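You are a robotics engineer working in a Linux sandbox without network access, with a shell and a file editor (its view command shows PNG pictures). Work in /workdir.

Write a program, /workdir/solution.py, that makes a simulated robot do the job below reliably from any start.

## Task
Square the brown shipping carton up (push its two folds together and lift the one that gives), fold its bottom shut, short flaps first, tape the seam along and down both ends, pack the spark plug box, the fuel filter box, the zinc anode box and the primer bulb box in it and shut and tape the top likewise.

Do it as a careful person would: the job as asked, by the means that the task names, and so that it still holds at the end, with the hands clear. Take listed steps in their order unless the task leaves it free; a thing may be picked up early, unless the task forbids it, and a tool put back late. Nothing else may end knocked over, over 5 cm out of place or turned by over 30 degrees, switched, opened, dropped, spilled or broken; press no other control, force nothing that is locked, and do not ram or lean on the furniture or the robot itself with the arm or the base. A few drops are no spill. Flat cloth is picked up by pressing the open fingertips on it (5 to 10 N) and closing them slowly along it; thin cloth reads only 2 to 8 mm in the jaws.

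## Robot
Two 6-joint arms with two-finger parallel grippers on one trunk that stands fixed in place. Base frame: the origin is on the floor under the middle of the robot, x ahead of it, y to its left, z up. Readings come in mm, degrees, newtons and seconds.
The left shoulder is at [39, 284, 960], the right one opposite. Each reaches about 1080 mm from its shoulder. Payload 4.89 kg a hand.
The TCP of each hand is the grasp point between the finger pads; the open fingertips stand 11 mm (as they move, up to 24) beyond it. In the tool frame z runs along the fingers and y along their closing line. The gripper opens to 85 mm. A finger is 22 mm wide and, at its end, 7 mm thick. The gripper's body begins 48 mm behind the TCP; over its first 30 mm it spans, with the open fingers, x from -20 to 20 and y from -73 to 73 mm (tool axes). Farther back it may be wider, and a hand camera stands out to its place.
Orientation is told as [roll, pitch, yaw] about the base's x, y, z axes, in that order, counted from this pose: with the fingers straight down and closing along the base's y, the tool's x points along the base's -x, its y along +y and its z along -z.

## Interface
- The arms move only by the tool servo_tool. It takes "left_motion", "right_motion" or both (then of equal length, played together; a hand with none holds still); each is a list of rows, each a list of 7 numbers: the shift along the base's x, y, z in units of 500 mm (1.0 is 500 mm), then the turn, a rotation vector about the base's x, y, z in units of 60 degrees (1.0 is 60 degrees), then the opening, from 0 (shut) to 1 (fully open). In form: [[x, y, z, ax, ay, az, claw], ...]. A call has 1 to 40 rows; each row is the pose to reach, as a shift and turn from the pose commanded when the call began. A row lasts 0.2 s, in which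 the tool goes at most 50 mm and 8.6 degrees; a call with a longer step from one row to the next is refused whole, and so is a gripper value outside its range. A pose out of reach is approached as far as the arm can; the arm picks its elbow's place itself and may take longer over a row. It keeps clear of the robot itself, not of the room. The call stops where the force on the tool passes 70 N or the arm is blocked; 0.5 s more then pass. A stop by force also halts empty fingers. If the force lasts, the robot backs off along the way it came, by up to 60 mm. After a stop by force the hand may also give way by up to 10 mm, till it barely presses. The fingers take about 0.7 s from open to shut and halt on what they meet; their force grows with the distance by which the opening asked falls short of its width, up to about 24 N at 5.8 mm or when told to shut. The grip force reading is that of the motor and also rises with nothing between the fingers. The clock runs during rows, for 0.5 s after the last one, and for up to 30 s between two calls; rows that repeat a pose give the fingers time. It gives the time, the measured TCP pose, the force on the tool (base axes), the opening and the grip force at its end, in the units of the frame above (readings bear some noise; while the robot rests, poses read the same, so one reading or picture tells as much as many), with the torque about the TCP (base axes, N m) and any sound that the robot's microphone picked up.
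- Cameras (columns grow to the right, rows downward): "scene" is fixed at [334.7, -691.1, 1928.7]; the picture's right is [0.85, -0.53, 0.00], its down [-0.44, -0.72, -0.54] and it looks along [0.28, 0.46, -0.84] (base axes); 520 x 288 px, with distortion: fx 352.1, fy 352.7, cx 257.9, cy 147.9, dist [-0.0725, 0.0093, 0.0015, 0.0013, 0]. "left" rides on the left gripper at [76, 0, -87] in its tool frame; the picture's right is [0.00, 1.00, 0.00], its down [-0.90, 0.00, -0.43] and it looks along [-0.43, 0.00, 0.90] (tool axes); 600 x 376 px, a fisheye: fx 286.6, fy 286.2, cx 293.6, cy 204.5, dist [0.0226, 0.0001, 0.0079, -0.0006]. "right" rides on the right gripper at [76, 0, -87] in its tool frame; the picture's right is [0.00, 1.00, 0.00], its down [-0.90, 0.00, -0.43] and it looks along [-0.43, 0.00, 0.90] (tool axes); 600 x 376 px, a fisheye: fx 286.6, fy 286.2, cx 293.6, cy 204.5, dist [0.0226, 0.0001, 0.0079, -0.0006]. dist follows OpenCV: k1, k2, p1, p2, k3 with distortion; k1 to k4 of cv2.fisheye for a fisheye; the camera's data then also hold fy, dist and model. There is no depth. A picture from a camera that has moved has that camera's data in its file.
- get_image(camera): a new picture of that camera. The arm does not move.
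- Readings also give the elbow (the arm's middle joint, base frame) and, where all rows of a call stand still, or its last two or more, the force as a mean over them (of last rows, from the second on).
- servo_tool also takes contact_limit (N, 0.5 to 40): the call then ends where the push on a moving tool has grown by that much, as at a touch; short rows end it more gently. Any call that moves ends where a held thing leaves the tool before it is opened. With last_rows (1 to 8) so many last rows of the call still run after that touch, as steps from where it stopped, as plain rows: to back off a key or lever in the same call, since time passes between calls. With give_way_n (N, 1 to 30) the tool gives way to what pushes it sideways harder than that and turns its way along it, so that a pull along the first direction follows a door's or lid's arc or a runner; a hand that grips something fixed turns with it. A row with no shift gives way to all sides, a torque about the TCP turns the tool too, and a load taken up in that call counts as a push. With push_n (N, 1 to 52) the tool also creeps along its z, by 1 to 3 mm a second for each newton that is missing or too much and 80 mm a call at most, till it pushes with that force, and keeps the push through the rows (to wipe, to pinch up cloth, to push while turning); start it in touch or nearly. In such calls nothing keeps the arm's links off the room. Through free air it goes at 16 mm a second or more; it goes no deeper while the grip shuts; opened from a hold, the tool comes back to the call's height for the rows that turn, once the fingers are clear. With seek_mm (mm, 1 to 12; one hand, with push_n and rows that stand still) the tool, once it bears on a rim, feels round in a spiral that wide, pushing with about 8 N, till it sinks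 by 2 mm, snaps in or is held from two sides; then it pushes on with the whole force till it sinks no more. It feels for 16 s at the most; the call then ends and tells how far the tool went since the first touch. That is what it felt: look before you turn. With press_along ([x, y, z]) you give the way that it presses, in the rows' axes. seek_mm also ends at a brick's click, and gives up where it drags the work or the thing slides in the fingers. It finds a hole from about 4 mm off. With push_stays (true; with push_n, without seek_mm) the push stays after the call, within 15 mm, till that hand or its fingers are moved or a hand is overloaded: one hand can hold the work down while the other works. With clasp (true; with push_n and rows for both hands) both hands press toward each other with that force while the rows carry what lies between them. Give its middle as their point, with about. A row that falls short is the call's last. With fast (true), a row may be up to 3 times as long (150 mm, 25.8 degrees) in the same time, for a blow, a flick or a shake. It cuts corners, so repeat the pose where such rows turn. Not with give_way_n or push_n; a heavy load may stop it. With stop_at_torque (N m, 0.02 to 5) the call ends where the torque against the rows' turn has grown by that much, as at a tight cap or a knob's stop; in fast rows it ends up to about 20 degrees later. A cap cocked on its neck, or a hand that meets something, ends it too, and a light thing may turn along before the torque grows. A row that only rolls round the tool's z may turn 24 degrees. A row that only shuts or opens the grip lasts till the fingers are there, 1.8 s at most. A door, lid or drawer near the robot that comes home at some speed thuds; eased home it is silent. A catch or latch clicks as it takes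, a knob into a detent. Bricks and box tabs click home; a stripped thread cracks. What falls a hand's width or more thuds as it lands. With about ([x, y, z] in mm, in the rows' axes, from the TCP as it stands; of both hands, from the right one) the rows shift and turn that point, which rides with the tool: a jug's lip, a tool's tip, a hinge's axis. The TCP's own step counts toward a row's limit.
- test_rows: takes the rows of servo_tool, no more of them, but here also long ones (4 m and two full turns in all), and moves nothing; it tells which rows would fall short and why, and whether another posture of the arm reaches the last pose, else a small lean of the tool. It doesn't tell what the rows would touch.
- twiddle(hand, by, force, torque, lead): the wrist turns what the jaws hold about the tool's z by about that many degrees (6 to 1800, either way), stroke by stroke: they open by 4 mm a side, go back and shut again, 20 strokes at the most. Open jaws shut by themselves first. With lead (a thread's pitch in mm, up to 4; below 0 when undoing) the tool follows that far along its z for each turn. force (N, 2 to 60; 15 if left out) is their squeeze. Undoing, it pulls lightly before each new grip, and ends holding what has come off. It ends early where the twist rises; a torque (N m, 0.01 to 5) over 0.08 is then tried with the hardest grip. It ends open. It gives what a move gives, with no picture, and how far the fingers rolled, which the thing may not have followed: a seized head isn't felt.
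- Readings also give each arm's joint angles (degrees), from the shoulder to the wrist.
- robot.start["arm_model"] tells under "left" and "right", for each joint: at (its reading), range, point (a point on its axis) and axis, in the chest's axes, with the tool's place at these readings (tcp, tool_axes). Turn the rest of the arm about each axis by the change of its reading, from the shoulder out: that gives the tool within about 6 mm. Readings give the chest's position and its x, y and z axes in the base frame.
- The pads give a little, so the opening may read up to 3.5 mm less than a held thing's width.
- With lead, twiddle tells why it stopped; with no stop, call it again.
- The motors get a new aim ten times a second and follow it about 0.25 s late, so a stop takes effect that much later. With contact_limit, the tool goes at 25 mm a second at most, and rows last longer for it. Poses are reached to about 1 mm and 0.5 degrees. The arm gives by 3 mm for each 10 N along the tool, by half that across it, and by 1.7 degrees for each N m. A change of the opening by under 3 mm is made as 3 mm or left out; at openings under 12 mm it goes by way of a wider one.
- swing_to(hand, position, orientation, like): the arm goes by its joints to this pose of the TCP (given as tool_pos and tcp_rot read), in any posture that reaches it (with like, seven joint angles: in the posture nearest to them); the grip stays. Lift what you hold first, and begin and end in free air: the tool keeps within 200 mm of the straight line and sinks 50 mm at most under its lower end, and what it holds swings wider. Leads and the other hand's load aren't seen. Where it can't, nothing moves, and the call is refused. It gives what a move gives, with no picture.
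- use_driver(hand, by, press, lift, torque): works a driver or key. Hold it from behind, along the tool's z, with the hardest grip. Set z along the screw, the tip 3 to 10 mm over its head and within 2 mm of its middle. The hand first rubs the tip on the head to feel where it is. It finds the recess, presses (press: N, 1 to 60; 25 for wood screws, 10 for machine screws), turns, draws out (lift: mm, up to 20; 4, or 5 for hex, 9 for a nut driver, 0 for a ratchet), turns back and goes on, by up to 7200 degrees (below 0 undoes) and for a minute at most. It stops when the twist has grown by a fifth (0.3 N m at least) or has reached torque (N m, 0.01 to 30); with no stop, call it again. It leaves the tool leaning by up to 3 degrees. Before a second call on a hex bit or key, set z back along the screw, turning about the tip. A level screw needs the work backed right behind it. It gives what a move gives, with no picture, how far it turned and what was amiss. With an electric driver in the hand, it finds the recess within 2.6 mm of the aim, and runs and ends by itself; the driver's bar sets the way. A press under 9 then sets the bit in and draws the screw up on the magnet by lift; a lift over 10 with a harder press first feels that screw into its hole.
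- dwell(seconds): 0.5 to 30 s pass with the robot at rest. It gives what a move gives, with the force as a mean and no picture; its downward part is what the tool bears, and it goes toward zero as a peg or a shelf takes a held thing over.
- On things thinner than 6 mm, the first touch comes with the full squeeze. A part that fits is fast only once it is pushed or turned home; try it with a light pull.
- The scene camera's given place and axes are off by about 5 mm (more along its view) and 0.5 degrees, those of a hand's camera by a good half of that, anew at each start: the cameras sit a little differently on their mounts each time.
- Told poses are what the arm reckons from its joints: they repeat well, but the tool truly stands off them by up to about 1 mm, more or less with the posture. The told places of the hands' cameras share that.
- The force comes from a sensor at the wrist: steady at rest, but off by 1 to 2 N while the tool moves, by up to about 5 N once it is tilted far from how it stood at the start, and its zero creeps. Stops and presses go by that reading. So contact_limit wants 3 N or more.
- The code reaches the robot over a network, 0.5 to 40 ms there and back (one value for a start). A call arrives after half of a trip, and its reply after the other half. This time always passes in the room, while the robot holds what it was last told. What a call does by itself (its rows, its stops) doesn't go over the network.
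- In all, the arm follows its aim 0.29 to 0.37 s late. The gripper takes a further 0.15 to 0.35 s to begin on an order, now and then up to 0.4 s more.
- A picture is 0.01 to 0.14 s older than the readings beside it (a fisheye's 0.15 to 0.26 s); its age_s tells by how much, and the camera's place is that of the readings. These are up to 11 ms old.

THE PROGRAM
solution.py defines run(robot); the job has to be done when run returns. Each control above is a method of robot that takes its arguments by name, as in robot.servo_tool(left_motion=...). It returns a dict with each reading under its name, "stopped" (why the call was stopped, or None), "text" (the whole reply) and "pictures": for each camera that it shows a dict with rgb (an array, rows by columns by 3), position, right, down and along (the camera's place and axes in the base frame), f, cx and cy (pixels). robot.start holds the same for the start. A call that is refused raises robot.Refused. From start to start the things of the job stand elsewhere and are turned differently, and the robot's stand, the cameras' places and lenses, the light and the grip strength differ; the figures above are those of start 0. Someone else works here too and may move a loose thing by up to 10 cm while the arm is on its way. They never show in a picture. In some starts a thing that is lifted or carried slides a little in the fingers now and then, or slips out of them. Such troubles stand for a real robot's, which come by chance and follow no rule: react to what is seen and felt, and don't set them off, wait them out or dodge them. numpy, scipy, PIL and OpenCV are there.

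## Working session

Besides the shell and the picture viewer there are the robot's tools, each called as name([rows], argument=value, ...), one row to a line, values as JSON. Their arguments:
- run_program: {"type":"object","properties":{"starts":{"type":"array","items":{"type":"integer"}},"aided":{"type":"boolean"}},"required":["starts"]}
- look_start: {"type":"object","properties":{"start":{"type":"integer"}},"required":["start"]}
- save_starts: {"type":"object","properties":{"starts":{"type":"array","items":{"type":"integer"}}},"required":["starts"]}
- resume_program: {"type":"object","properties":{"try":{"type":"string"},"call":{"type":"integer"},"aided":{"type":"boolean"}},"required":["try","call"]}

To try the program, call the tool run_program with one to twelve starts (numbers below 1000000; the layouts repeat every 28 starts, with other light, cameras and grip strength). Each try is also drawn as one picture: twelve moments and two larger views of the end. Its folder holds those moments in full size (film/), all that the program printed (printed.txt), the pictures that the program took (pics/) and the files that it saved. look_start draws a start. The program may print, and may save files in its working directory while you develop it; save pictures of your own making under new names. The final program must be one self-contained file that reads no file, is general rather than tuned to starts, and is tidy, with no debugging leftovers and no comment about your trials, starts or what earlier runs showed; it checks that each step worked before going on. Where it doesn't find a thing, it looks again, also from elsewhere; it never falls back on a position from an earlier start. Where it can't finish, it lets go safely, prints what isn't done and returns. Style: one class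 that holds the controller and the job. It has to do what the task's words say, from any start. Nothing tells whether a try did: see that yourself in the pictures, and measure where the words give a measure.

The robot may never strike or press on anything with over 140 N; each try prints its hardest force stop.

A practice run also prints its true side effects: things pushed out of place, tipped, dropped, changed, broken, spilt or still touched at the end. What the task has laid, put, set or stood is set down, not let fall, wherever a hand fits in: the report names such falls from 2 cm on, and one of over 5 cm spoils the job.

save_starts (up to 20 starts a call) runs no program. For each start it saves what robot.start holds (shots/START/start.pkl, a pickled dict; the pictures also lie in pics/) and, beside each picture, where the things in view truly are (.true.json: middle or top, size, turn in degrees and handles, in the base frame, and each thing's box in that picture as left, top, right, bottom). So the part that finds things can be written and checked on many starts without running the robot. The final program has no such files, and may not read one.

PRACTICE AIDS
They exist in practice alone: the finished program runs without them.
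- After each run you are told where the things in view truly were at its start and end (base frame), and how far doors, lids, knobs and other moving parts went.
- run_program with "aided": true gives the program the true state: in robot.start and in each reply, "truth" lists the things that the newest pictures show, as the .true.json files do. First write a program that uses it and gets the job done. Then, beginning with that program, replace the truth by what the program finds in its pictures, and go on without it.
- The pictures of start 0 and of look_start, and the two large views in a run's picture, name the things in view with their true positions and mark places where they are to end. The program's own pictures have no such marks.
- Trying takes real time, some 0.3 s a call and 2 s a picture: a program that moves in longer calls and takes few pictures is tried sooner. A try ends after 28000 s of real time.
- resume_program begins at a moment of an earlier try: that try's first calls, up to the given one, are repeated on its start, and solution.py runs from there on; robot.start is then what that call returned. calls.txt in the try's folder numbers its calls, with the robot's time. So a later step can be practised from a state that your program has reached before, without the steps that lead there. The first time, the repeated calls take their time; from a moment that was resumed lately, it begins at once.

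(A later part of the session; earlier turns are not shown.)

```bash
cd /workdir; ls; wc -l src/*.py; cat mk.py; cat sm.sh; cat lg.sh; ls runs | tail -20
```

```text
arm2.py
base.py
c.py
cam.py
dev_tail.py
dry.py
dv.py
e1.py
e2.py
kin.py
lg.sh
lib.py
mk.py
mont.py
o.png
o1.txt
o2.png
o2.txt
off.py
p1.py
pics
runs
shots
show.sh
sm.sh
solution.py
src
start0
t1.py
t10.py
t11.py
t12.py
t13.py
t14.py
t15.py
t16.py
t17.py
t18.py
t19.py
t2.py
t20.py
t21.py
t22.py
t3.py
t4.py
t5.py
t6.py
t7.py
t8.py
t9.py
tile.py
v
  267 src/a_head.py
  174 src/b_ctrl.py
  151 src/c_see.py
  602 src/d_job.py
    4 src/e_run.py
 1198 total
#!/usr/bin/env python3
"""mk.py [final] | [last=N] [from=RUN:STEP] [plain=1]"""
import sys,glob,base64,pickle
a=dict(x.split('=') if '=' in x else (x,1) for x in sys.argv[1:])
src=''.join(open(f).read() for f in sorted(glob.glob('/workdir/src/*.py')))
if 'final' not in a:
    st=''
    if 'from' in a:
        r,k=a['from'].split(':'); f=glob.glob(f'/workdir/runs/{r}*/state{int(k):02d}.pkl')[0]; b=open(f,'rb').read(); st=base64.b64encode(b).decode(); print(f,'resume at call',pickle.loads(b)[1])
    src+=open('/workdir/dev_tail.py').read()+f"\nLAST={a.get('last','None')}\nPLAIN={a.get('plain',0)}\nSTATE='{st}'\n"
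compile(src,'s','exec'); open('/workdir/solution.py','w').write(src)
#!/bin/bash
# sm.sh RUN : summary of troubles
for d in /workdir/runs/$1*/; do echo "# $(basename $d) $(grep '^== step' $d/log.txt | awk '{printf "%s:%s ",$3,$5}')"; grep -h '^!!\|taped.*False\|gun False' $d/log.txt | cut -c1-170; done
#!/bin/bash
# lg.sh [run prefix] from to : show log lines
d=$(ls -d /workdir/runs/$1* | tail -1); awk -v a=${2:-0} -v b=${3:-9999} '$1 ~ /^[0-9]+$/ {n=$1} n>=a && n<=b' $d/log.txt | sed 's/brown shipping //; s/np.float64//g; s/array//g' | cut -c1-${4:-200}
031_start20
032_start20
033_start20
034_start20
035_start20
036_start20
037_start20
038_start20
039_start13
039_start2
039_start21
039_start23
039_start4
039_start9
042_start13
042_start2
042_start21
042_start23
042_start4
042_start9
```

```bash
cd /workdir; cat src/a_head.py src/b_ctrl.py
```

```text
"""Squares up a flat carton, tapes its bottom, packs four boxes and tapes its top.

Millimetres, degrees and newtons, in the base frame. A pose is (point, axes, opening), a
place is (middle, axes). The carton's first axis runs along its seam toward the left hand.
"""
import itertools
import re

import cv2
import numpy as np
from scipy import ndimage
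from scipy.spatial.transform import Rotation

HANDS = {"left": 1, "right": -1}
UP = np.array([0.0, 0.0, 1.0])
TABLE = 740.0
CLEAR = 1040.0                      # a hand at this height passes over everything
REACH = 890.0                       # of an upright hand, from the foot of its arm
WRIST, WRIST_ASIDE = 242.0, 133.0   # wrist behind the TCP, and beside the arm's plane
ARM, WRIST_LINK = 817.0, 100.0      # upper arm plus forearm, and from there to the wrist
CAMERA = np.array([76.0, 0.0, -87.0])
FINGER_EDGES = [((9.5, 44, 9), (9.5, 48.5, 9), (0.7, 0, 0.7)),
                ((7.5, 42.5, 9), (-10.5, 42.5, 9), (0, -1, 0)),
                ((-12.5, 42.5, 6), (-12.5, 42.5, -14), (0, -1, 0))]

# The carton on its way: its outer size, and where the middle of that lies from the middle of
# its walls. The hinges of the walls are 220 by 150 apart, and the flaps are 75 long.
FLAT = (372.0, 251.0, 10.0)
LYING = (218.0, 251.0, 153.0), (0.0, 0.0, 0.0)
STANDING = (224.0, 154.0, 251.0), (0.0, 0.0, 0.0)
BOTTOM_UP = (224.0, 154.0, 178.0), (0.0, 0.0, -36.5)
ON_ITS_SIDE = (224.0, 178.0, 156.0), (0.0, 36.5, 0.0)
UPRIGHT = (224.0, 154.0, 178.0), (0.0, 0.0, 36.5)
SHUT = (224.0, 154.0, 105.0), (0.0, 0.0, 0.0)
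HINGE, LID = 51.0, 52.5             # the long flaps' hinges and shut faces, over that middle
SQUARE, ASKEW = 91.0, 135.0         # the seam's headings for rolling over and for taping
BOXES = {"spark plug box": ("yellow", (92.0, 50.0, 28.0)),
         "fuel filter box": ("blue", (80.0, 42.0, 40.0)),
         "zinc anode box": ("green", (75.0, 48.0, 30.0)),
         "primer bulb box": ("red", (90.0, 45.0, 42.0))}

# The tape gun lying on its side: x toward the roller, z up, origin in its middle.
GUN_HEIGHT = 29.0
ROLL = np.array([36.0, 9.0, 27.0])
ROLLER = np.array([141.0, -50.0, 0.0])
HANDLE, HANDLE_SIZE = np.array([-83.5, -18.0, 0.0]), (139.0, 22.0, 34.0)
GUN_GRIP = np.array([-55.0, -18.0, 0.0])
SLANTS = (-60, -30, 0, 20)          # of the gun, backward from upright, on its way over the carton
ROLLING_FORCE = 6.0
GUN_OUTLINE = np.array([(-153, -30, 0), (-153, -6, 0), (10, 62, 0), (62, 62, 0), (153, -5, 0),
                        (153, -62, 0)])

FLOOR_COLOUR = (1.023, 1.003, 0.973)
# Hue, its tolerance, and the chroma at which a colour begins to count and counts fully.
COLOURS = {"brown": (64, 10, 0.08, 0.32), "orange": (66, 10, 0.55, 0.8),
           "yellow": (83, 7, 0.15, 0.7), "red": (31, 12, 0.2, 0.8),
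           "green": (170, 18, 0.08, 0.38), "blue": (240, 15, 0.12, 0.55)}


def vec(*values):
    return np.array(values, float)


def unit(v):
    return v / np.linalg.norm(v, axis=-1, keepdims=True)


def cos(angle):
    return np.cos(np.radians(angle))


def sin(angle):
    return np.sin(np.radians(angle))


def turn(axis, angle):
    return Rotation.from_rotvec(np.multiply.outer(angle, axis), degrees=True).as_matrix()


def level(azimuth):
    return vec(cos(azimuth), sin(azimuth), 0)


def heading(v):
    return np.degrees(np.arctan2(v[1], v[0]))


def wrap(angle, period=360):
    return (angle + period / 2) % period - period / 2


def at_height(point, z):
    return vec(point[0], point[1], z)


def tool(z, x):
    """Tool axes with the fingers along z and the camera on the side of x."""
    z = unit(z)
    x = unit(x - z * (x @ z))
    return np.column_stack([x, np.cross(z, x), z])


def leaning(toward, angle):
    """Direction of the fingers of a hand that leans that way from upright."""
    return -UP * cos(angle) - toward * sin(angle)


def by_tip(tip, axes, opening):
    """The pose that puts the middle of the fingertips at tip."""
    beyond = 0.86 * np.sqrt(57 ** 2 - (42.5 * opening - 4.5) ** 2) - 25.5
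    return tip - axes[:, 2] * beyond, axes, opening


def shifted(pose, by):
    return (pose[0] + by, *pose[1:])


def on_flap(angle, radius, off):
    """How far inward and how high a spot is that lies off the outside of a bent flap."""
    return radius * sin(angle) - off * cos(angle), radius * cos(angle) + off * sin(angle)


def footprint(place, size, offset=(0, 0)):
    corners = vec((1, 1), (-1, 1), (-1, -1), (1, -1)) * size[:2] / 2 + offset[:2]
    return place[0][:2] + corners @ place[1][:2, :2].T


def hull(*polygons):
    return cv2.convexHull(np.vstack(polygons).astype(np.float32))[:, 0]


def overlap(one, other):
    return cv2.intersectConvexConvex(hull(one), hull(other))[0]


def angle_between(one, other):
    return np.degrees(Rotation.from_matrix(one @ other.T).magnitude())


def within(frame, place):
    """A place as seen from a pose or from another place."""
    return (place[0] - frame[0]) @ frame[1], frame[1].T @ place[1]


def outside(frame, place):
    """The inverse of within."""
    return frame[0] + frame[1] @ place[0], frame[1] @ place[1]


def between(one, other, share):
    """A place on the table that far on the way from one to the other."""
    angle = wrap(heading(other[1][:, 0]) - heading(one[1][:, 0]))
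    return one[0] + (other[0] - one[0]) * share, turn(UP, angle * share) @ one[1]


def project(view, points):
    """Pixels of points in a fisheye picture."""
    local = (points - view["position"]) @ np.array([view["right"], view["down"], view["along"]]).T
    radius = np.hypot(local[..., 0], local[..., 1]) + 1e-9
    angle = np.arctan2(radius, local[..., 2])
    bent = angle * np.polyval([*view["dist"][::-1], 1], angle ** 2)
    return (local[..., :2] * (bent / radius)[..., None] * (view["f"], view["fy"])
            + (view["cx"], view["cy"]))


def sample(view, image, points):
    """Values of an image at points in the room; nan where they are out of sight."""
    pixels = np.moveaxis(project(view, points)[..., ::-1], -1, 0)
    return ndimage.map_coordinates(image, pixels, order=1, cval=np.nan)


def plan_grid(xs, ys, z):
    return np.stack(np.broadcast_arrays(xs[:, None], ys[None, :], z), -1).astype(float)


def tint(view, colour):
    """How much each pixel is of this colour, from 0 to 1."""
    hue, tolerance, low, high = COLOURS[colour]
    off = np.abs(wrap(view["hue"] - hue))
    return (np.clip((view["chroma"] - low) / (high - low), 0, 1)
            * np.clip(2 - off / tolerance, 0, 1))


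def outline(size, eye, middle=(0, 0, 0)):
    """Points and outward normals on the outline of a cuboid seen from eye, in its own axes."""
    half, eye = np.array(size) / 2, eye - middle
    points, normals = [], []
    for k, a, b in itertools.product(range(3), (-1, 1), (-1, 1)):
        i, j = (k + 1) % 3, (k + 2) % 3
        if (a * eye[i] > half[i]) != (b * eye[j] > half[j]):
            edge = np.zeros((int(np.clip(size[k] / 8, 2, 20)), 3))
            edge[:, k] = np.linspace(-0.85, 0.85, len(edge)) * half[k]
            edge[:, i], edge[:, j] = a * half[i], b * half[j]
            normal = unit(np.cross(np.eye(3)[k], edge - eye))
            points.append(edge + middle)
            normals.append(normal * np.sign(a * normal[0, i] + b * normal[0, j]))
    return np.vstack(points), np.vstack(normals)


def circle(middle, radius):
    normals = np.array([level(a) for a in range(0, 360, 10)])
    return middle + radius * normals, normals


def align(view, model, place, span, finest=0.4, free=(0, 1, 5)):
    """Moves a place until the model's edges lie on those in the picture. The model gives
    (mask, points, normals) for an eye; free names shifts along the place's axes (0 to 2) and
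    turns about them (3 to 5). Returns the place and the share of the edges that were found."""
    middle, axes = place
    tries = np.zeros((5 ** len(free), 6))
    tries[:, free] = list(itertools.product((0, -0.5, 0.5, -1, 1), repeat=len(free)))
    while span > finest:
        edges = model((view["position"] - middle) @ axes)
        size = np.mean([np.linalg.norm(points, axis=1).mean() for _, points, _ in edges])
        middles = middle + tries[:, :3] * span @ axes.T
        turned = axes @ Rotation.from_rotvec(tries[:, 3:] * span / size).as_matrix()
        width = max(span, np.linalg.norm(view["position"] - middle) / 120)
        depths = vec(-1, -0.5, 0.5, 1)[:, None, None] * width
        steps = []
        for mask, points, normals in edges:
            probes = np.einsum("tij,dpj->tdpi", turned, points + depths * normals)
            seen = sample(view, mask, probes + middles[:, None, None])
            steps.append(seen[:, :2].mean(1) - seen[:, 2:].mean(1))
        steps = np.hstack(steps)
        best = np.nan_to_num(steps).sum(1).argmax()
        middle, axes = middles[best], turned[best]
        span *= 0.6
    visible = np.isfinite(steps[best])
    return (middle, axes), (steps[best] > 0.3).sum() / max(visible.sum(), len(visible) / 2)


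def align_any_way(view, model, middle, span, period):
    """As align, for a thing on the table whose turn isn't known."""
    rough = [align(view, model, (middle, turn(UP, a)), span, span / 4)
             for a in range(0, period, 20)]
    return align(view, model, max(rough, key=lambda fit: fit[1])[0], span / 3)


def cuboid(mask, size, middle=(0, 0, 0), skew=0):
    """The model of a cuboid; with a skew, its top lies back along its first axis."""
    def edges(eye):
        points, normals = outline(size, eye + (skew * eye[2], 0, 0), middle)
        return [(mask, points - points[:, 2:] * (skew, 0, 0), normals)]
    return edges


def mirrored(mask, lines, mirror):
    """The model of straight edges (from, to, outward normal) and of their mirror images."""
    points = np.vstack([np.linspace(start, end, 10) for start, end, _ in lines])
    normals = np.repeat([normal for _, _, normal in lines], 10, 0)
    return lambda eye: [(mask, points, normals), (mask, points * mirror, normals * mirror)]


def gun_model(view):
    red, orange = tint(view, "red"), tint(view, "orange")
    hub = [(red, *circle(ROLL, 35.5)), (1 - orange, *circle(ROLL, 36.5))]
    return lambda eye: hub + [(red, *outline(HANDLE_SIZE, eye, HANDLE))]


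def roller_model(view):
    """The tape's two edges on the gun's roller, from the spot where the gun is held."""
    orange, middle = tint(view, "orange"), ROLLER - GUN_GRIP

    def edges(eye):
        arc = middle + 12 * np.array([level(heading(eye - middle) + a) for a in range(-70, 71, 7)])
        return [(orange, arc + 24 * side, np.tile(side, (len(arc), 1))) for side in (UP, -UP)]
    return edges


class Packer:
    """Moves the two arms, reads the hands' cameras and does the job."""

    def __init__(self, robot):
        self.robot = robot
        self.now = dict(robot.start)
        self.aim = {hand: (*self.pose(hand), 1.0) for hand in HANDS}
        self.foot = {hand: vec(*self.now["chest position"]) + self.now["arm_model"][hand]["point"][0]
                     for hand in HANDS}
        self.held = {}                  # for each hand, the place of its load in the tool's axes
        self.views, self.white, self.camera_error = {}, {}, {}
        self.edge = self.gun = self.gun_home = self.flat = self.carton = self.shape = None
        self.flat_spot = self.spots = self.unloaded = self.path_error = None
        self.bias = np.zeros(3)         # how far off its true place the carton appears
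        self.boxes, self.packed, self.in_hand, self.heard = {}, {}, None, []

    # Moving

    def note(self, reply):
        self.now.update(reply)
        self.heard += re.findall(r"\b(?:rip|snap)\b", reply["text"])
        return reply

    def pose(self, hand):
        turned = Rotation.from_euler("xyz", self.now[hand + "_tcp_rot"], degrees=True)
        return vec(*self.now[hand + "_tool_pos"]), turned.as_matrix() * (-1, 1, -1)

    def force(self, hand):
        return vec(*self.now[hand + "_ft_force"])

    def width(self, hand):
        return self.now[hand + "_grip_width"]

    def distance(self, hand, point):
        return np.linalg.norm((point - self.foot[hand])[:2])

    def wrist(self, hand, pose):
        """The wrist's place from the foot of the arm, and the normal of the arm's plane."""
        wrist = pose[0] - WRIST * pose[1][:, 2] - self.foot[hand]
        aside = np.degrees(np.arcsin(min(WRIST_ASIDE / np.linalg.norm(wrist[:2]), 1)))
        return wrist, level(heading(wrist) + 90 + HANDS[hand] * aside)

    def wrist_roll(self, hand, pose):
        """The angle of the arm's last joint at a pose; it can't pass half a turn."""
        return heading(self.wrist(hand, pose)[1] @ pose[1][:, 1::-1])

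    def raised(self, hand, pose, height=CLEAR):
        """The pose at that height or more, drawn toward the arm's foot where it's out of reach."""
        pose = shifted(pose, UP * max(height - pose[0][2], 0))
        wrist, normal = self.wrist(hand, pose)
        span = wrist - WRIST_LINK * unit(np.cross(pose[1][:, 2], normal))
        beyond = np.linalg.norm(np.cross(span, normal)) - ARM + 12
        return shifted(pose, -1.15 * max(beyond, 0) * level(heading(wrist)))

    def line(self, hand, start, goal, step):
        """The straight way between two poses, turning to the side that the wrist allows, as a
        function of the share gone, and the number of rows that it needs."""
        swing = Rotation.from_matrix(goal[1] @ start[1].T).as_rotvec(degrees=True)

        def way(share):
            return (start[0] + (goal[0] - start[0]) * share,
                    turn(swing, share) @ start[1] @ turn(UP, spin * share), goal[2])

        spin, angle = 0, np.linalg.norm(swing)
        if angle > 20:
            shares = np.linspace(0, 1, 13)
            roll = np.unwrap([self.wrist_roll(hand, way(s)) for s in shares], period=360)[-1]
            spin = wrap(roll) - roll
            angle = 12 * max(angle_between(way(s)[1], way(s + 1 / 12)[1]) for s in shares[:-1])
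        return way, int(np.ceil(max(np.linalg.norm(goal[0] - start[0]) / step, angle / 8, 0.5)))

    def move(self, step=48, rest=0, limit=None, **ways):
        """Takes the named hands to a pose each, or through lists of poses in step with each
        other. With a limit it ends at a touch, and tells whether there was one."""
        ways = {hand: [self.aim[hand], *(way if isinstance(way, list) else [way])]
                for hand, way in ways.items()}
        rows = []
        for legs in zip(*(zip(way, way[1:]) for way in ways.values())):
            lines = {hand: self.line(hand, *leg, step) for hand, leg in zip(ways, legs)}
            count = max(needed for _, needed in lines.values())
            rows += [{hand: way(k / count) for hand, (way, _) in lines.items()}
                     for k in range(1, count + 1)]
        rows += rows[-1:] * rest
        for first in range(0, len(rows), 40):
            others = {hand: pose for hand, pose in self.aim.items() if hand not in ways}
            stop = self.send(rows[first:first + 40], limit)
            if not stop:
                continue
            if "as much as was asked" in stop:
                if others and any(self.missed(hand, pose) > 1 for hand, pose in others.items()):
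                    self.move(**others)
                return True
            if "left the tool" not in stop or any(hand in stop for hand in self.held):
                raise RuntimeError(stop)
            left = rows[first + int(re.search(r"row (\d+)", stop)[1]) - 1:]
            if others:
                self.move(**others)
            return self.move(step, 0, limit, **{hand: [row[hand] for row in left] for hand in ways})
        return False

    def missed(self, hand, pose):
        return np.linalg.norm(self.pose(hand)[0] - pose[0])

    def send(self, rows, limit):
        """Plays up to 40 rows of poses, and tells why they were stopped."""
        call = {"contact_limit": limit} if limit else {}
        for hand in rows[0]:
            start, axes, _ = self.aim[hand]
            call[hand + "_motion"] = [
                [*((point - start) / 500).tolist(),
                 *(Rotation.from_matrix(turned @ axes.T).as_rotvec(degrees=True) / 60).tolist(),
                 float(opening)] for point, turned, opening in (row[hand] for row in rows)]
        stop = self.note(self.robot.servo_tool(**call))["stopped"]
        self.aim.update(rows[-1])
        self.views = {}
        short = 0
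        for hand, pose in self.aim.items():
            off = max(self.missed(hand, pose) - 0.7 * np.linalg.norm(self.force(hand)),
                      2 * angle_between(self.pose(hand)[1], pose[1])
                      - 5 * np.linalg.norm(self.now[hand + "_moment"]))
            if stop or off > 3:
                self.aim[hand] = (*self.pose(hand), pose[2])
                short = max(short, off)
        if short > 20 and not stop:
            raise RuntimeError("a hand can't get there")
        return stop

    def nudge(self, hand, by, **options):
        return self.move(**{hand: shifted(self.aim[hand], by)}, **options)

    def grip(self, hand, opening):
        self.move(rest=2, **{hand: (*self.aim[hand][:2], opening)})

    def lower(self, depth, *hands, limit=3):
        """Lowers hands slowly until one of them touches something."""
        return self.move(step=2.5, limit=limit,
                         **{hand: shifted(self.aim[hand], -depth * UP) for hand in hands})

    def press(self, force, free):
        """Brings the downward push of hands to a force; free has their readings out of touch."""
        lowest = {hand: self.pose(hand)[0][2] - 20 for hand in free}
        for _ in range(16):
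            lack = {hand: force - (self.force(hand) - zero)[2] for hand, zero in free.items()}
            if max(np.abs(list(lack.values()))) < 2.5:
                return
            if any(self.pose(hand)[0][2] < z for hand, z in lowest.items()):
                break
            self.move(rest=1, **{hand: shifted(self.aim[hand], -0.4 * lack[hand] * UP)
                                 for hand in free})
        raise RuntimeError("there is nothing firm under the fingers")

    def travel(self, **goals):
        """Takes hands to their poses by way of a height at which nothing stands."""
        self.move(rest=1, **{hand: [self.raised(hand, self.aim[hand]), self.raised(hand, goal), goal]
                             for hand, goal in goals.items() if not self.is_at(hand, goal)})

    def is_at(self, hand, pose):
        return (self.missed(hand, pose) < 10 and angle_between(self.pose(hand)[1], pose[1]) < 3
                and self.aim[hand][2] == pose[2])

    def holding(self, hand, place):
        """The pose that brings the hand's load to a place."""
        axes = place[1] @ self.held[hand][1].T
        return place[0] - axes @ self.held[hand][0], axes, 0

    def viewpoint(self, x, y):
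        """The pose with the camera high above that spot, looking down and ahead."""
        axes = tool(leaning(level(180), 8), level(180))
        return vec(x, y, 1260) - axes @ CAMERA, axes, 1

    def parked(self, hand):
        return self.viewpoint(540, 400 * HANDS[hand])
```

```bash
cd /workdir; cat src/c_see.py src/e_run.py dev_tail.py
```

```text
    # Seeing

    def look(self, hand):
        """A picture with the hue and chroma of its pixels, the floor serving as a grey card."""
        if hand not in self.views:
            view = dict(self.note(self.robot.get_image(camera=hand))["pictures"][hand])
            view["position"] = vec(*view["position"])
            self.views[hand] = self.develop(hand, view)
        return self.views[hand]

    def develop(self, hand, view):
        raw = view["rgb"].astype(np.float32)
        if hand not in self.white:
            floor = view["position"] * (0, 1, 0) + plan_grid(np.r_[300:520:8], np.r_[-300:300:8], 0)
            grey = vec(*[np.nanmedian(sample(view, raw[..., c], floor)) for c in range(3)])
            self.white[hand] = grey / FLOOR_COLOUR
        rgb = raw / self.white[hand]
        rgb = cv2.GaussianBlur(np.where(raw > 250, rgb.max(2, keepdims=True), rgb), (0, 0), 0.6)
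        rgb /= np.percentile(rgb.mean(2), 85)
        red, green, blue = np.moveaxis(np.log(rgb + 0.04), 2, 0)
        warm, yellow = red - green, (red + green) / 2 - blue
        view["light"] = rgb.max(2)
        view["hue"] = np.degrees(np.arctan2(yellow, warm))
        view["chroma"] = np.hypot(warm, yellow) * np.clip(view["light"] / 0.09 - 1, 0, 1)
        point, axes = self.pose(hand)
        if hand not in self.camera_error:
            dark = np.clip((0.6 - view["light"]) / 0.3, 0, 1)
            fingers, _ = align(view, mirrored(dark, FINGER_EDGES, (1, -1, 1)), (point, axes), 4,
                               0.1, free=(0, 1, 2))
            self.camera_error[hand] = (fingers[0] - point) @ axes
        view["position"] = view["position"] - axes @ self.camera_error[hand]
        return view

    def find_table_edge(self, view):
        xs = np.arange(480.0, 800.0, 2)
        light = sample(view, view["light"], plan_grid(xs, np.arange(-700, 400, 5), TABLE))
        rise = np.nanmean(np.clip(light[6:] - light[:-6], -0.3, 0.3), 1)
        return xs[3 + np.nanargmax(rise)]

    def patches(self, view, mask, z, size, count=1):
        """The spots over the table around which there is most of a mask."""
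        spots = plan_grid(np.arange(self.edge - 20, self.edge + 500, 4), np.arange(-880, 540, 4), z)
        cover = np.nan_to_num(sample(view, mask, spots))
        if self.gun is not None:
            local = (spots - self.gun[0]) @ self.gun[1]
            cover[(np.abs(local[..., 0]) < 175) & (np.abs(local[..., 1]) < 80)] = 0
        cover = ndimage.gaussian_filter(cover, size / 12)
        for _ in range(count):
            best = np.unravel_index(cover.argmax(), cover.shape)
            if cover[best] > 0.08:
                yield spots[best]
            cover[np.linalg.norm(spots - spots[best], axis=2) < 1.5 * size] = 0

    def find_gun(self, view):
        self.gun = None
        red = tint(view, "red")
        ringed = red * ndimage.maximum_filter(tint(view, "orange"), 25)
        for spot in self.patches(view, ringed, TABLE + GUN_HEIGHT + ROLL[2], 60, 2):
            places = [(spot - turn(UP, a) @ ROLL, turn(UP, a)) for a in range(0, 360, 5)]
            along = HANDLE + np.linspace(-60, 60, 12)[:, None] * vec(1, 0, 0)
            place = max(places, key=lambda p: np.nansum(sample(view, red, p[0] + along @ p[1].T)))
            place, found = align(view, gun_model(view), place, 10)
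            if found > 0.6:
                self.gun = place
                return place
        return None

    def find_flat_carton(self, view):
        """Its first axis points to the fold that is nearer to the slots in the upper layer."""
        brown = tint(view, "brown")
        for spot in self.patches(view, brown, TABLE + FLAT[2] / 2, 260):
            (middle, axes), found = align_any_way(view, cuboid(brown, FLAT), spot, 40, 180)
            if found > 0.65:
                depth = []
                for side in (1, -1):
                    strip = plan_grid(side * np.arange(15, 56), np.r_[-115:-65:5, 70:120:5], 5)
                    light = np.nanmedian(sample(view, view["light"], middle + strip @ axes.T), 1)
                    depth.append(1 - light.min() / np.median(light))
                return middle, axes @ turn(UP, 0 if depth[0] > depth[1] else 180)
        return None

    def find_carton(self, view):
        """The opened carton, in the shape that it should have by now."""
        brown = tint(view, "brown")
        middle, axes = self.carton
        skews = (0.24, 0.12, 0.36) if self.shape == LYING else (0,)
        for spot in itertools.chain([middle], self.patches(view, brown, middle[2], 220)):
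            for angle in (0, -25, 25):
                place, found = max((align(view, cuboid(brown, *self.shape, skew),
                                          (spot, turn(UP, angle) @ axes), 30) for skew in skews),
                                   key=lambda fit: fit[1])
                if found > 0.7:
                    return place[0] - self.bias, place[1]
        return None

    def is_taped(self, view, side):
        """Whether a strip unlike the card runs along that half of the seam and down its end."""
        middle, axes = self.find_carton(view) or self.carton
        path = [(u, LID) for u in range(0, 101, 10)] + [(112, LID - z) for z in (15, 25, 35)]
        spots = vec(*[[(side * u, v, z) for v in (-10, -5, 5, 10, -55, -45, 45, 55)] for u, z in path])
        seen = np.stack([sample(view, image, middle + self.bias + spots @ axes.T)
                         for image in (view["chroma"], np.log(view["light"] + 0.04))], -1)
        contrast = np.linalg.norm(np.median(seen[:, :4], 1) - np.median(seen[:, 4:], 1), axis=1)
        return not np.any(contrast < 0.1)

    @staticmethod
    def whole_box(view, colour, spot):
        """The colour's mask with the labels of the box at that spot filled in, and its middle."""
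        mask = tint(view, colour)
        ring = project(view, circle(spot, 100)[0]).astype(np.int32)
        near = cv2.fillPoly(np.zeros(mask.shape, np.uint8), [ring], 1)
        parts, _ = ndimage.label((mask > 0.4) & (near > 0), np.ones((3, 3)))
        areas = np.bincount(parts.ravel(), minlength=2)
        areas[0] = 0
        pixels = np.argwhere(areas[parts] > areas.max() / 12)[:, ::-1].astype(np.int32)
        if len(pixels) < 10:
            return mask, spot
        filled = cv2.fillConvexPoly(np.zeros_like(near), cv2.convexHull(pixels), 1)
        mask = np.maximum(mask, cv2.erode(filled, np.ones((3, 3), np.uint8)))
        spots = spot + plan_grid(np.arange(-100, 100, 3), np.arange(-100, 100, 3), 0)
        inside = sample(view, filled.astype(float), spots) > 0.5
        return mask, spots[inside].mean(0) if inside.any() else spot

    def find_box(self, view, name):
        """Place and size of a box, whichever face it lies on; its first axis is the longer."""
        colour, (long, wide, high) = BOXES[name]
        fits = []
        for spot in self.patches(view, tint(view, colour), TABLE + high / 2, 70, 3):
            mask, spot = self.whole_box(view, colour, spot)
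            for size, odds in (((long, wide, high), 0.15), ((long, high, wide), 0),
                               ((wide, high, long), 0)):
                place, found = align_any_way(view, cuboid(mask, size),
                                             at_height(spot, TABLE + size[2] / 2), 8, 180)
                fits.append((found + odds, place, size))
                if found + odds > 1:
                    return place, size
        found, place, size = max(fits, key=lambda fit: fit[0], default=(0, None, None))
        return (place, size) if found > 0.75 else None

    def search(self, hand, name, finder, near):
        """Looks at a spot and around it from one viewpoint after another, until the finder
        makes out the thing."""
        for offset in ((-170, 0), (-70, 130), (-70, -130), (-270, 0), (0, 0)):
            way = near[:2] + offset - self.foot[hand][:2]
            pose = self.viewpoint(*self.foot[hand][:2] + unit(way) * min(np.linalg.norm(way), 700))
            self.travel(**{hand: pose})
            found = finder(self.look(hand))
            if found is not None:
                return found
        raise RuntimeError(f"the {name} is not to be seen")


def run(robot):
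    Packer(robot).work()


# ---- dev only
import pickle, base64, traceback, time as _time
np.set_printoptions(precision=1, suppress=True, linewidth=200)
class Counting:
    def __init__(s, robot, n): s.r = robot; s.n = n; s.start = robot.start; s.Refused = robot.Refused
    def __getattr__(s, name):
        f = getattr(s.r, name)
        def call(**kw):
            o = f(**kw); s.n += 1
            return o
        return call
class Dev(Packer):
    def __init__(s, robot):
        s.truth = {}; s.logf = open('log.txt', 'w')
        Packer.__init__(s, robot); s.see_truth(robot.start)
    def see_truth(s, o):
        t = o.get('truth')
        if t:
            for x in (t['things'] if isinstance(t, dict) else t): s.truth[x['name']] = x
    def log(s, *a): print(*a, file=s.logf, flush=True)
    def ang(s):
        g = lambda n: f"{s.truth['brown shipping carton '+n]['now']:.0f}" if 'brown shipping carton '+n in s.truth else '-'
        c = s.truth.get('brown shipping carton', {})
        return ','.join('%.0f' % v for v in c.get('centre', [])) + f" {c.get('yaw')} {c.get('tilt')} W" + g('left wall') + ' B' + ','.join(g(a+' bottom flap') for a in ('left','right','front','back')) + ' T' + ','.join(g(a+' top flap') for a in ('left','right','front','back'))
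    def note(s, o):
        Packer.note(s, o); s.see_truth(o)
        fr = [f.name + ':%d' % f.lineno for f in traceback.extract_stack() if f.filename.endswith('solution.py') and f.name not in ('note','send','move','run','<lambda>','nudge','work','attempt','<module>')]
        f = lambda v, k=0: ','.join(f'{a:.{k}f}' for a in v)
        extra = ' '.join(l for l in o['text'].split('\n') if l.startswith('heard'))
        if o.get('pictures') and 'look' in fr[-1]: s.log(s.robot.n, 'PIC', list(o['pictures']), '>'.join(fr[-3:-1]))
        else: s.log(s.robot.n, 't%.0f' % o['time'], '>'.join(fr[-2:]), *[f"{h[0].upper()} {f(o[h+'_tool_pos'])} F {f(o[h+'_ft_force'],1)} g{o[h+'_grip_width']:.0f}" for h in HANDS], '|', s.ang() if s.truth else '', extra, ('STOP ' + o['stopped'][:70]) if o.get('stopped') else '')
        return o
    def develop(s, hand, view):
        pickle.dump((dict(view), s.pose(hand), s.held, s.carton, s.shape, s.gun, s.edge, s.white, s.camera_error, dict(s.truth)), open('v%03d.pkl' % s.robot.n, 'wb'))
        return Packer.develop(s, hand, view)
    def find_carton(s, view):
        r = Packer.find_carton(s, view); s.log('   carton', None if r is None else (r[0], round(heading(r[1][:, 0]), 1)), 'expected', s.carton[0], s.ang()); return r
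    def find_flat_carton(s, view):
        r = Packer.find_flat_carton(s, view); s.log('   flat', None if r is None else (r[0], round(heading(r[1][:, 0]), 1)), s.ang()); return r
    def find_box(s, view, name):
        r = Packer.find_box(s, view, name); t = s.truth.get(name, {}); s.log('   ', name, None if r is None else (r[0][0], round(heading(r[0][1][:, 0]), 1), r[1]), t.get('centre'), t.get('yaw')); return r
    def check_gun(s):
        r = Packer.check_gun(s); a = angle_between(s.held['right'][1], within(s.gun_grasp(s.gun, 0), s.gun)[1]); p = outside(s.pose('right'), s.held['right']); t = s.truth.get('red tape gun', {})
        s.log('   gun', r, 'angle %.1f' % a, 'middle', p[0], 'tilt %.1f' % np.degrees(np.arccos(p[1][2, 2])), t.get('centre'), t.get('tilt')); return r
    def attempt(s, name, step):
        def logged():
            try: step()
            except Exception as e: s.log('!! call', s.robot.n, name, repr(e)[:200]); raise
        return Packer.attempt(s, name, logged)
    def roll(s, *spots):
        r = Packer.roll(s, *spots); p = within(s.carton, outside(outside(s.pose('right'), s.held['right']), (ROLLER, np.eye(3))))[0] - (0, 0, LID)
        zero = [np.interp(spots[-1][3], SLANTS, part) for part in np.transpose(s.unloaded)]
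        s.log('   roll', vec(*spots[-1]), 'at', p, 'pe', s.path_error, 'F', (s.force('right') - zero) @ s.carton[1]); return r
    def is_taped(s, view, side):
        r = Packer.is_taped(s, view, side); s.log('   taped', side, r); return r
    def dump(s, k):
        d = {a: b for a, b in s.__dict__.items() if a not in ('robot', 'logf', 'views')}
        d['now'] = {a: b for a, b in s.now.items() if a not in ('pictures', 'truth')}
        pickle.dump((k, s.robot.n, d), open('state%02d.pkl' % k, 'wb'))
        s.log('== step', k, 'call', s.robot.n, 't', s.now['time'])
    def steps(s):
        def wrapped(k, name, step):
            def go():
                if k not in s.dumped: s.dump(k); s.dumped.add(k)
                s.log('--', name); step()
            return name, go
        s.dumped = set(); all_ = Packer.steps(s)
        return [wrapped(k, *st) for k, st in enumerate(all_)][s.first:LAST]
def run(robot):
    k, n, d = pickle.loads(base64.b64decode(STATE)) if STATE else (0, 0, {})
    r = Counting(robot, n); r.start = {**d.get('now', {}), **robot.start}
    s = Dev(r); now = s.now; s.__dict__.update(d); s.now = now; s.first = k
    try:
        if hasattr(s, 'work') and not PLAIN: s.work()
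        else:
            for name, step in s.steps(): step()
        s.dump(LAST or 99)
    except Exception as e:
        s.log(traceback.format_exc()); print('FAILED', repr(e), 'call', r.n)
    print('calls', r.n, 't', s.now['time'], s.ang())
```

```bash
cd /workdir; sed -n 1,330p src/d_job.py
```

```text
    # Making room

    def survey(self):
        self.travel(left=self.viewpoint(610, 130), right=self.viewpoint(610, -420))
        self.edge = self.find_table_edge(self.look("left"))
        self.search("right", "tape gun", self.find_gun, vec(780, -420))
        self.flat = self.search("right", "flat carton", self.find_flat_carton, vec(780, -420))
        self.choose_spots()

    def choose_spots(self):
        """Where to square, pack and tape the carton: on the table, beside the tape gun and
        within reach of the hands."""
        beside_gun = (self.gun[0] + GUN_OUTLINE @ self.gun[1].T)[:, 1].max()
        self.flat_spot = (vec(max(735, self.edge + 115), max(beside_gun + 271, -200),
                              TABLE + FLAT[2] / 2), turn(UP, 90))
        x, y = np.clip(self.edge + 84, 725, 805), max(beside_gun + 225, -150)
        reached = self.foot["left"][1] + 38 - np.sqrt(895 ** 2 - (x - self.foot["left"][0]) ** 2)
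        self.spots = {SQUARE: vec(x, max(y, reached), TABLE), ASKEW: vec(x, max(y, -115), TABLE)}

    def in_the_way(self, patch):
        """Whether a patch of the table is needed for the carton and the hands that work it."""
        zones = [footprint((spot, turn(UP, azimuth)), vec(407, 337 if azimuth == SQUARE else 200))
                 for azimuth, spot in self.spots.items()]
        if self.carton is None:
            zones += [footprint(between(self.flat, self.flat_spot, share), vec(*FLAT) + 30)
                      for share in np.linspace(0, 1, 6)]
            zones += [footprint(self.flat_spot, vec(370, 190), vec(185, 35)),
                      footprint(self.flat_spot, vec(280, 280), vec(140, 0))]
        return any(overlap(patch, zone) > 0 for zone in zones)

    def other_boxes(self, name):
        return [footprint(place, vec(*size)) for other, (place, size) in self.boxes.items()
                if other != name]

    def free_spot(self, name):
        """The nearest place on the bare table where a box is out of the way and easy to take."""
        (middle, _), size = self.boxes[name]
        spots = plan_grid(np.arange(self.edge + 55, 930, 15), np.arange(60, 455, 15), middle[2])
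        places = [(spot, turn(UP, angle)) for spot in spots.reshape(-1, 3) for angle in (0, 90)
                  if self.distance("left", spot) < REACH - 20]
        for gap in (40, 25):
            for place in sorted(places, key=lambda p: np.linalg.norm(p[0] - middle)):
                room = footprint(place, vec(*size) + 2 * gap)
                if not (self.in_the_way(footprint(place, vec(*size) + 20))
                        or any(overlap(room, other) for other in self.other_boxes(name))):
                    return place
        raise RuntimeError(f"there is no room for the {name}")

    def find_boxes(self):
        for name in BOXES:
            if name not in self.packed:
                self.boxes[name] = self.search("left", name, lambda v, n=name: self.find_box(v, n),
                                               vec(780, 130))

    def clear_table(self):
        for _ in range(14):
            self.find_boxes()
            misplaced = [name for name, (place, size) in self.boxes.items()
                         if self.in_the_way(footprint(place, vec(*size))) or not self.grasp(name)]
            if not misplaced:
                return
            name = min(misplaced, key=lambda n: self.distance("left", self.boxes[n][0][0])
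                       + (0 if self.grasp(n) else 500))
            if self.pick_box(name):
                self.put_box(name, self.free_spot(name))
        raise RuntimeError("the boxes stay in the way")

    def drag(self, start, goal, contacts, force):
        """Presses shut fingers on a thing, at spots given in its own axes, and slides it."""
        ways = {}
        for hand, contact in contacts.items():
            tips = [outside(between(start, goal, share), (contact, np.eye(3)))[0]
                    for share in np.linspace(0, 1, 7)]
            far = max(tips, key=lambda tip, h=hand: self.distance(h, tip))
            slope = np.clip((self.distance(hand, far) - REACH + 20) / WRIST, 0.1, 0.62)
            home = heading(self.foot[hand] - far)
            axes = tool(leaning(level(home), np.degrees(np.arcsin(slope))),
                        level(home - 90 * HANDS[hand]))
            ways[hand] = [by_tip(tip + 7 * slope * UP, axes, 0) for tip in tips]
        self.travel(**{hand: shifted(way[0], 60 * UP) for hand, way in ways.items()})
        free = {hand: self.force(hand) for hand in ways}
        if self.move(limit=4, **{hand: shifted(way[0], 4 * UP) for hand, way in ways.items()}):
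            raise RuntimeError("something is under the fingers")
        self.press(force, free)
        self.move(step=10, **{hand: [shifted(pose, self.aim[hand][0] - way[0][0]) for pose in way]
                              for hand, way in ways.items()})
        self.move(**{hand: shifted(self.aim[hand], 60 * UP) for hand in ways})

    # Boxes

    def grasp(self, name):
        """A pose that takes a box across its width with room for the fingers, if there is one."""
        (middle, axes), size = self.boxes[name]
        poses = []
        for ahead, side in itertools.product((12, 0), (1, -1)):
            tip = at_height(middle + side * ahead * axes[:, 0], TABLE + max(7, size[2] - 26))
            pose = by_tip(tip, tool(-UP, side * axes[:, 0]), size[1] / 85)
            fingers = footprint(pose, vec(28, size[1] + 44))
            if (self.distance("left", tip) < REACH + 15 and abs(self.wrist_roll("left", pose)) < 165
                    and not any(overlap(fingers, other) for other in self.other_boxes(name))):
                poses.append((*pose[:2], (size[1] + 16) / 85))
        return poses[0] if poses else None

    def pick_box(self, name):
        """Lifts a box. Where it can't be taken, draws it toward free room and returns False."""
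        for _ in range(4):
            place, size = self.boxes[name]
            pose = self.grasp(name)
            if not pose:
                way = self.free_spot(name)[0] - place[0]
                goal = place[0] + unit(way) * min(np.linalg.norm(way), 160), place[1]
                self.drag(place, goal, {"left": size[2] / 2 * UP}, 5)
                return False
            over = (at_height(pose[0], TABLE + 140), *pose[1:])
            if self.missed("left", over) < 15 and angle_between(over[1], self.aim["left"][1]) < 15:
                break
            self.travel(left=over)
            seen = self.find_box(self.look("left"), name)
            if seen is None:
                return False
            self.boxes[name] = seen
        else:
            return False
        self.move(left=(at_height(pose[0], TABLE + size[2] + 45), *pose[1:]))
        if self.move(left=pose, step=4, limit=4):
            self.nudge("left", 4 * UP)
            if self.aim["left"][0][2] - 20 > TABLE + size[2] - 8:
                self.nudge("left", 60 * UP)
                return False
        self.grip("left", 0)
        if abs(self.width("left") - size[1] + 1) > 5:
            self.grip("left", pose[2])
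            self.nudge("left", 60 * UP)
            return False
        middle, axes = within(self.pose("left"), place)
        self.held["left"], self.in_hand = (middle * (1, 0, 1), np.diag([1, -1, -1])), name
        self.nudge("left", 62 * UP, step=20)
        return True

    def put_box(self, name, place):
        ways = [self.holding("left", (place[0], turn(UP, angle) @ place[1])) for angle in (0, 180)]
        pose = min(ways, key=lambda way: abs(self.wrist_roll("left", way)))
        self.move(left=[shifted(pose, 62 * UP), shifted(pose, 20 * UP)], step=30)
        self.set_down("left", 30, (self.boxes[name][1][1] + 16) / 85)
        self.nudge("left", 60 * UP)

    def set_down(self, hand, depth, opening):
        if not self.lower(depth, hand):
            raise RuntimeError("there is nothing to set the load on")
        del self.held[hand]
        self.grip(hand, opening)

    def pack(self, name):
        """The boxes go into the carton in two stacks, the hand's camera toward the middle."""
        self.locate_carton()
        self.travel(right=self.parked("right"))
        for _ in range(6):
            if self.pick_box(name):
                break
            self.find_boxes()
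        else:
            raise RuntimeError(f"the {name} can't be taken")
        size = self.boxes[name][1]
        side = (1, -1, -1, 1)[len(self.packed)]
        below = 7 + sum(high for at, high in self.packed.values() if at == side)
        place = outside(self.carton, (vec(50 * side, 0, below + size[2] / 2 - LID),
                                      turn(UP, 90 + 90 * side)))
        pose = self.holding("left", place)
        above = at_height(pose[0], 885), *pose[1:]
        entry = at_height(above[0] + self.carton[1][:, 0] * 45 * (side < 0), 970), *pose[1:]
        self.move(left=[self.raised("left", self.aim["left"], 970), entry], rest=1)
        if self.move(left=[above, shifted(pose, 12 * UP)], limit=4):
            raise RuntimeError(f"the {name} meets something on its way in")
        self.set_down("left", 24, (size[1] + 9) / 85)
        self.packed[name] = side, size[2]
        del self.boxes[name]
        opening = self.aim["left"][2]
        self.move(left=[(*above[:2], opening), (*entry[:2], opening)], step=30)
        self.move(left=shifted(self.aim["left"], vec(-60, 80, CLEAR - 970)))

    # Squaring and carrying the carton

    def lay_ready(self):
        """Slides the flat carton to its spot."""
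        for _ in range(8):
            self.travel(left=self.parked("left"))
            self.flat = self.search("right", "flat carton", self.find_flat_carton, self.flat[0])
            angle = angle_between(self.flat[1], self.flat_spot[1])
            if np.linalg.norm(self.flat[0] - self.flat_spot[0]) < 15 and angle < 5:
                return
            goal = between(self.flat, self.flat_spot, min(1, 50 / max(angle, 1)))

            def awkward(contact, places=(self.flat, goal)):
                arms = [axes @ contact for _, axes in places]
                beyond = max(self.distance(hand, middle + side * arm) - REACH - 90
                             for hand, side in HANDS.items() for (middle, _), arm in zip(places, arms))
                return 3 * max(beyond, 0) - min(*(arm[1] for arm in arms), 110) - np.hypot(*contact[:2])

            rim = [vec(u, v, 0) for u in range(-160, 161, 40) for v in range(-100, 101, 25)]
            contact = min(rim, key=awkward)
            self.drag(self.flat, goal, {hand: side * contact + 7 * UP
                                        for hand, side in HANDS.items()}, 8)
            self.flat = goal
        raise RuntimeError("the flat carton doesn't slide to its spot")

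    def square_up(self):
        """Pushes the two folds together and lifts the right one. Then presses the carton well
        past square, as its creases keep only a part of any bend."""
        self.lay_ready()
        table = dict.fromkeys(HANDS, 0.0)

        def finger(hand, u, z, lean, inset, opening):
            axes = tool(leaning(vec(HANDS[hand], 0, 0), lean), vec(0, 1, 0))
            tip = vec(u, 0, z + table[hand] - FLAT[2] / 2) + inset * axes[:, 1]
            return by_tip(*outside(self.flat, (tip, axes)), opening)

        def left(u, z=0, lean=12):
            """The shut fingers' inner edge is at u, and their lowest one z over the table."""
            return finger("left", u, z + 14 * sin(lean), lean, 7, 0)

        def right(u, z, lean=25):
            """The outer finger's inner edge is at u and z; the other one hovers over the card."""
            return finger("right", u, z, lean, 12, 0.28)

        def pressed(angle):
            return right(-40 - 150 * cos(angle), 150 * sin(angle), 8)

        self.travel(left=left(200, 60), right=right(-200, 60))
        self.move(left=left(200, 22), right=right(-200, 25))
        for hand, pose in (("left", left(200)), ("right", right(-200, 3))):
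            touched = self.lower(27, hand)
            table[hand] = self.pose(hand)[0][2] - pose[0][2]
            if not touched or abs(table[hand]) > 3:
                raise RuntimeError("the table beside the folds is not free")
        self.move(left=left(200), right=right(-200, 9.5))
        self.move(left=left(181), right=right(-181, 9.5), step=3, rest=1)
        if (self.force("left") - self.force("right")) @ self.flat[1][:, 0] < 5:
            raise RuntimeError("the folds are not between the fingers")
        self.move(right=right(-180, 34.5), step=4, rest=1)
        self.move(left=left(177), right=right(-176, 34.5), step=1, rest=3)
        angles = (20, 30, 45, 60, 75, 85)
        self.move(left=[left(183, 1, min(1.15 * angle, 50)) for angle in angles],
                  right=[right(-35 - 145 * cos(a), 3.5 + 145 * sin(a)) for a in angles], step=8)
        self.move(right=[pressed(87), pressed(90)], rest=1)
        self.nudge("left", self.flat[1] @ (110, 0, 110))
        self.move(right=[pressed(angle) for angle in range(92, 135, 3)], rest=2)
        self.move(right=[pressed(angle) for angle in range(128, 79, -4)])
        self.nudge("right", self.flat[1] @ (-15, 0, 40), step=8)
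        self.shape, self.carton = LYING, outside(self.flat, (vec(50, 0, 73.5), np.eye(3)))
        try:
            self.locate_carton()
        except RuntimeError:
            self.carton = None
            raise

    def locate_carton(self):
        self.travel(left=self.parked("left"),
                    right=self.viewpoint(*self.carton[0][:2] + (-170, 0)))
        self.carton = self.search("right", "carton", self.find_carton, self.carton[0])

    @staticmethod
    def clasp(key):
        """Both hands' poses at the end walls, for the carton's middle and heading, the lean of
        the hands toward the robot and their gap from the walls."""
        middle, (azimuth, lean, gap) = key[:3], key[3:]
        along, ahead = level(azimuth), leaning(level(azimuth + 90), lean)
        poses = {}
        for hand, side in HANDS.items():
            axes = tool(ahead * sin(50) - side * along * cos(50), side * along)
            poses[hand] = middle + side * (112.5 + gap) * along + axes @ (11, 0, -19), axes, 0.65
        return poses

    def sweep(self, *keys, **options):
        steps = []
        for one, other in zip(keys, keys[1:]):
            count = max(int(np.ceil(np.max(np.abs(other - one) / (20, 20, 20, 5, 6, 6)))), 1)
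            steps += [self.clasp(key) for key in np.linspace(one, other, count + 1)[1:]]
        return self.move(**{hand: [step[hand] for step in steps] for hand in HANDS}, **options)

    def carry(self, azimuth, shape):
        """Takes the carton between both hands to the work spot; where it is to get another
        shape, rolls it over forward by a quarter turn on the way."""
        def key(place, its_shape, lean):
            return vec(*place[0] + 0.7 * place[1] @ its_shape[1], heading(place[1][:, 0]), lean, -4)

        def off(at):
            return at + vec(*100 * level(at[3] + 90) + 140 * UP, 0, 0, gap)

        self.locate_carton()
        rolls = shape != self.shape
        middle = self.spots[azimuth] + (shape[0][2] / 2 - shape[1][2]) * UP
        gap = 48 if self.shape == LYING else 30
        start = key(self.carton, self.shape, 55 if rolls else 27)
        goal = key((middle, turn(UP, azimuth)), shape, -35 if rolls else 27)
        up, apart = np.eye(6)[2], gap * np.eye(6)[5]
        self.travel(**self.clasp(off(start)))
        if self.move(limit=6, **self.clasp(start + apart)):
            raise RuntimeError("the hands don't get down beside the carton")
        free = self.force("left") - self.force("right")
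        self.sweep(start + apart, start, rest=2)
        if (self.force("left") - self.force("right") - free) @ level(start[3]) < 12:
            raise RuntimeError("the carton is not between the hands")
        height = 900 if rolls else start[2] + 12
        self.sweep(start, start + (height - start[2]) * up, goal + (height - goal[2]) * up,
                   goal + 10 * up)
        self.shape, self.carton = shape, (middle, turn(UP, azimuth))
        self.lower(22, *HANDS)
        goal[2] += self.pose("left")[0][2] - self.clasp(goal)["left"][0][2]
        self.sweep(goal, goal + apart, off(goal))
        self.locate_carton()
        if rolls and np.linalg.norm(self.carton[0] - middle) < 12:
            self.bias += self.carton[0] - middle
            self.carton = middle, self.carton[1]

    # Folding

    def at_carton(self, axes, opening, u, v, z):
        """The pose with the fingertips at a spot, all in the carton's axes, z over the hinges."""
        return by_tip(*outside(self.carton, (vec(u, v, z + HINGE), axes)), opening)

    def left_fingers(self, *spot, opening=0.5):
        along = vec(1, 0, 0)
        return self.at_carton(tool(leaning(along, 35), along), opening, *spot)

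    def right_fingers(self, *spot):
        return self.at_carton(tool(-UP, vec(0, 1, 0)), 1, *spot)

    def on_far_flap(self, angle):
        inward, z = on_flap(angle, 48, 3.5)
```

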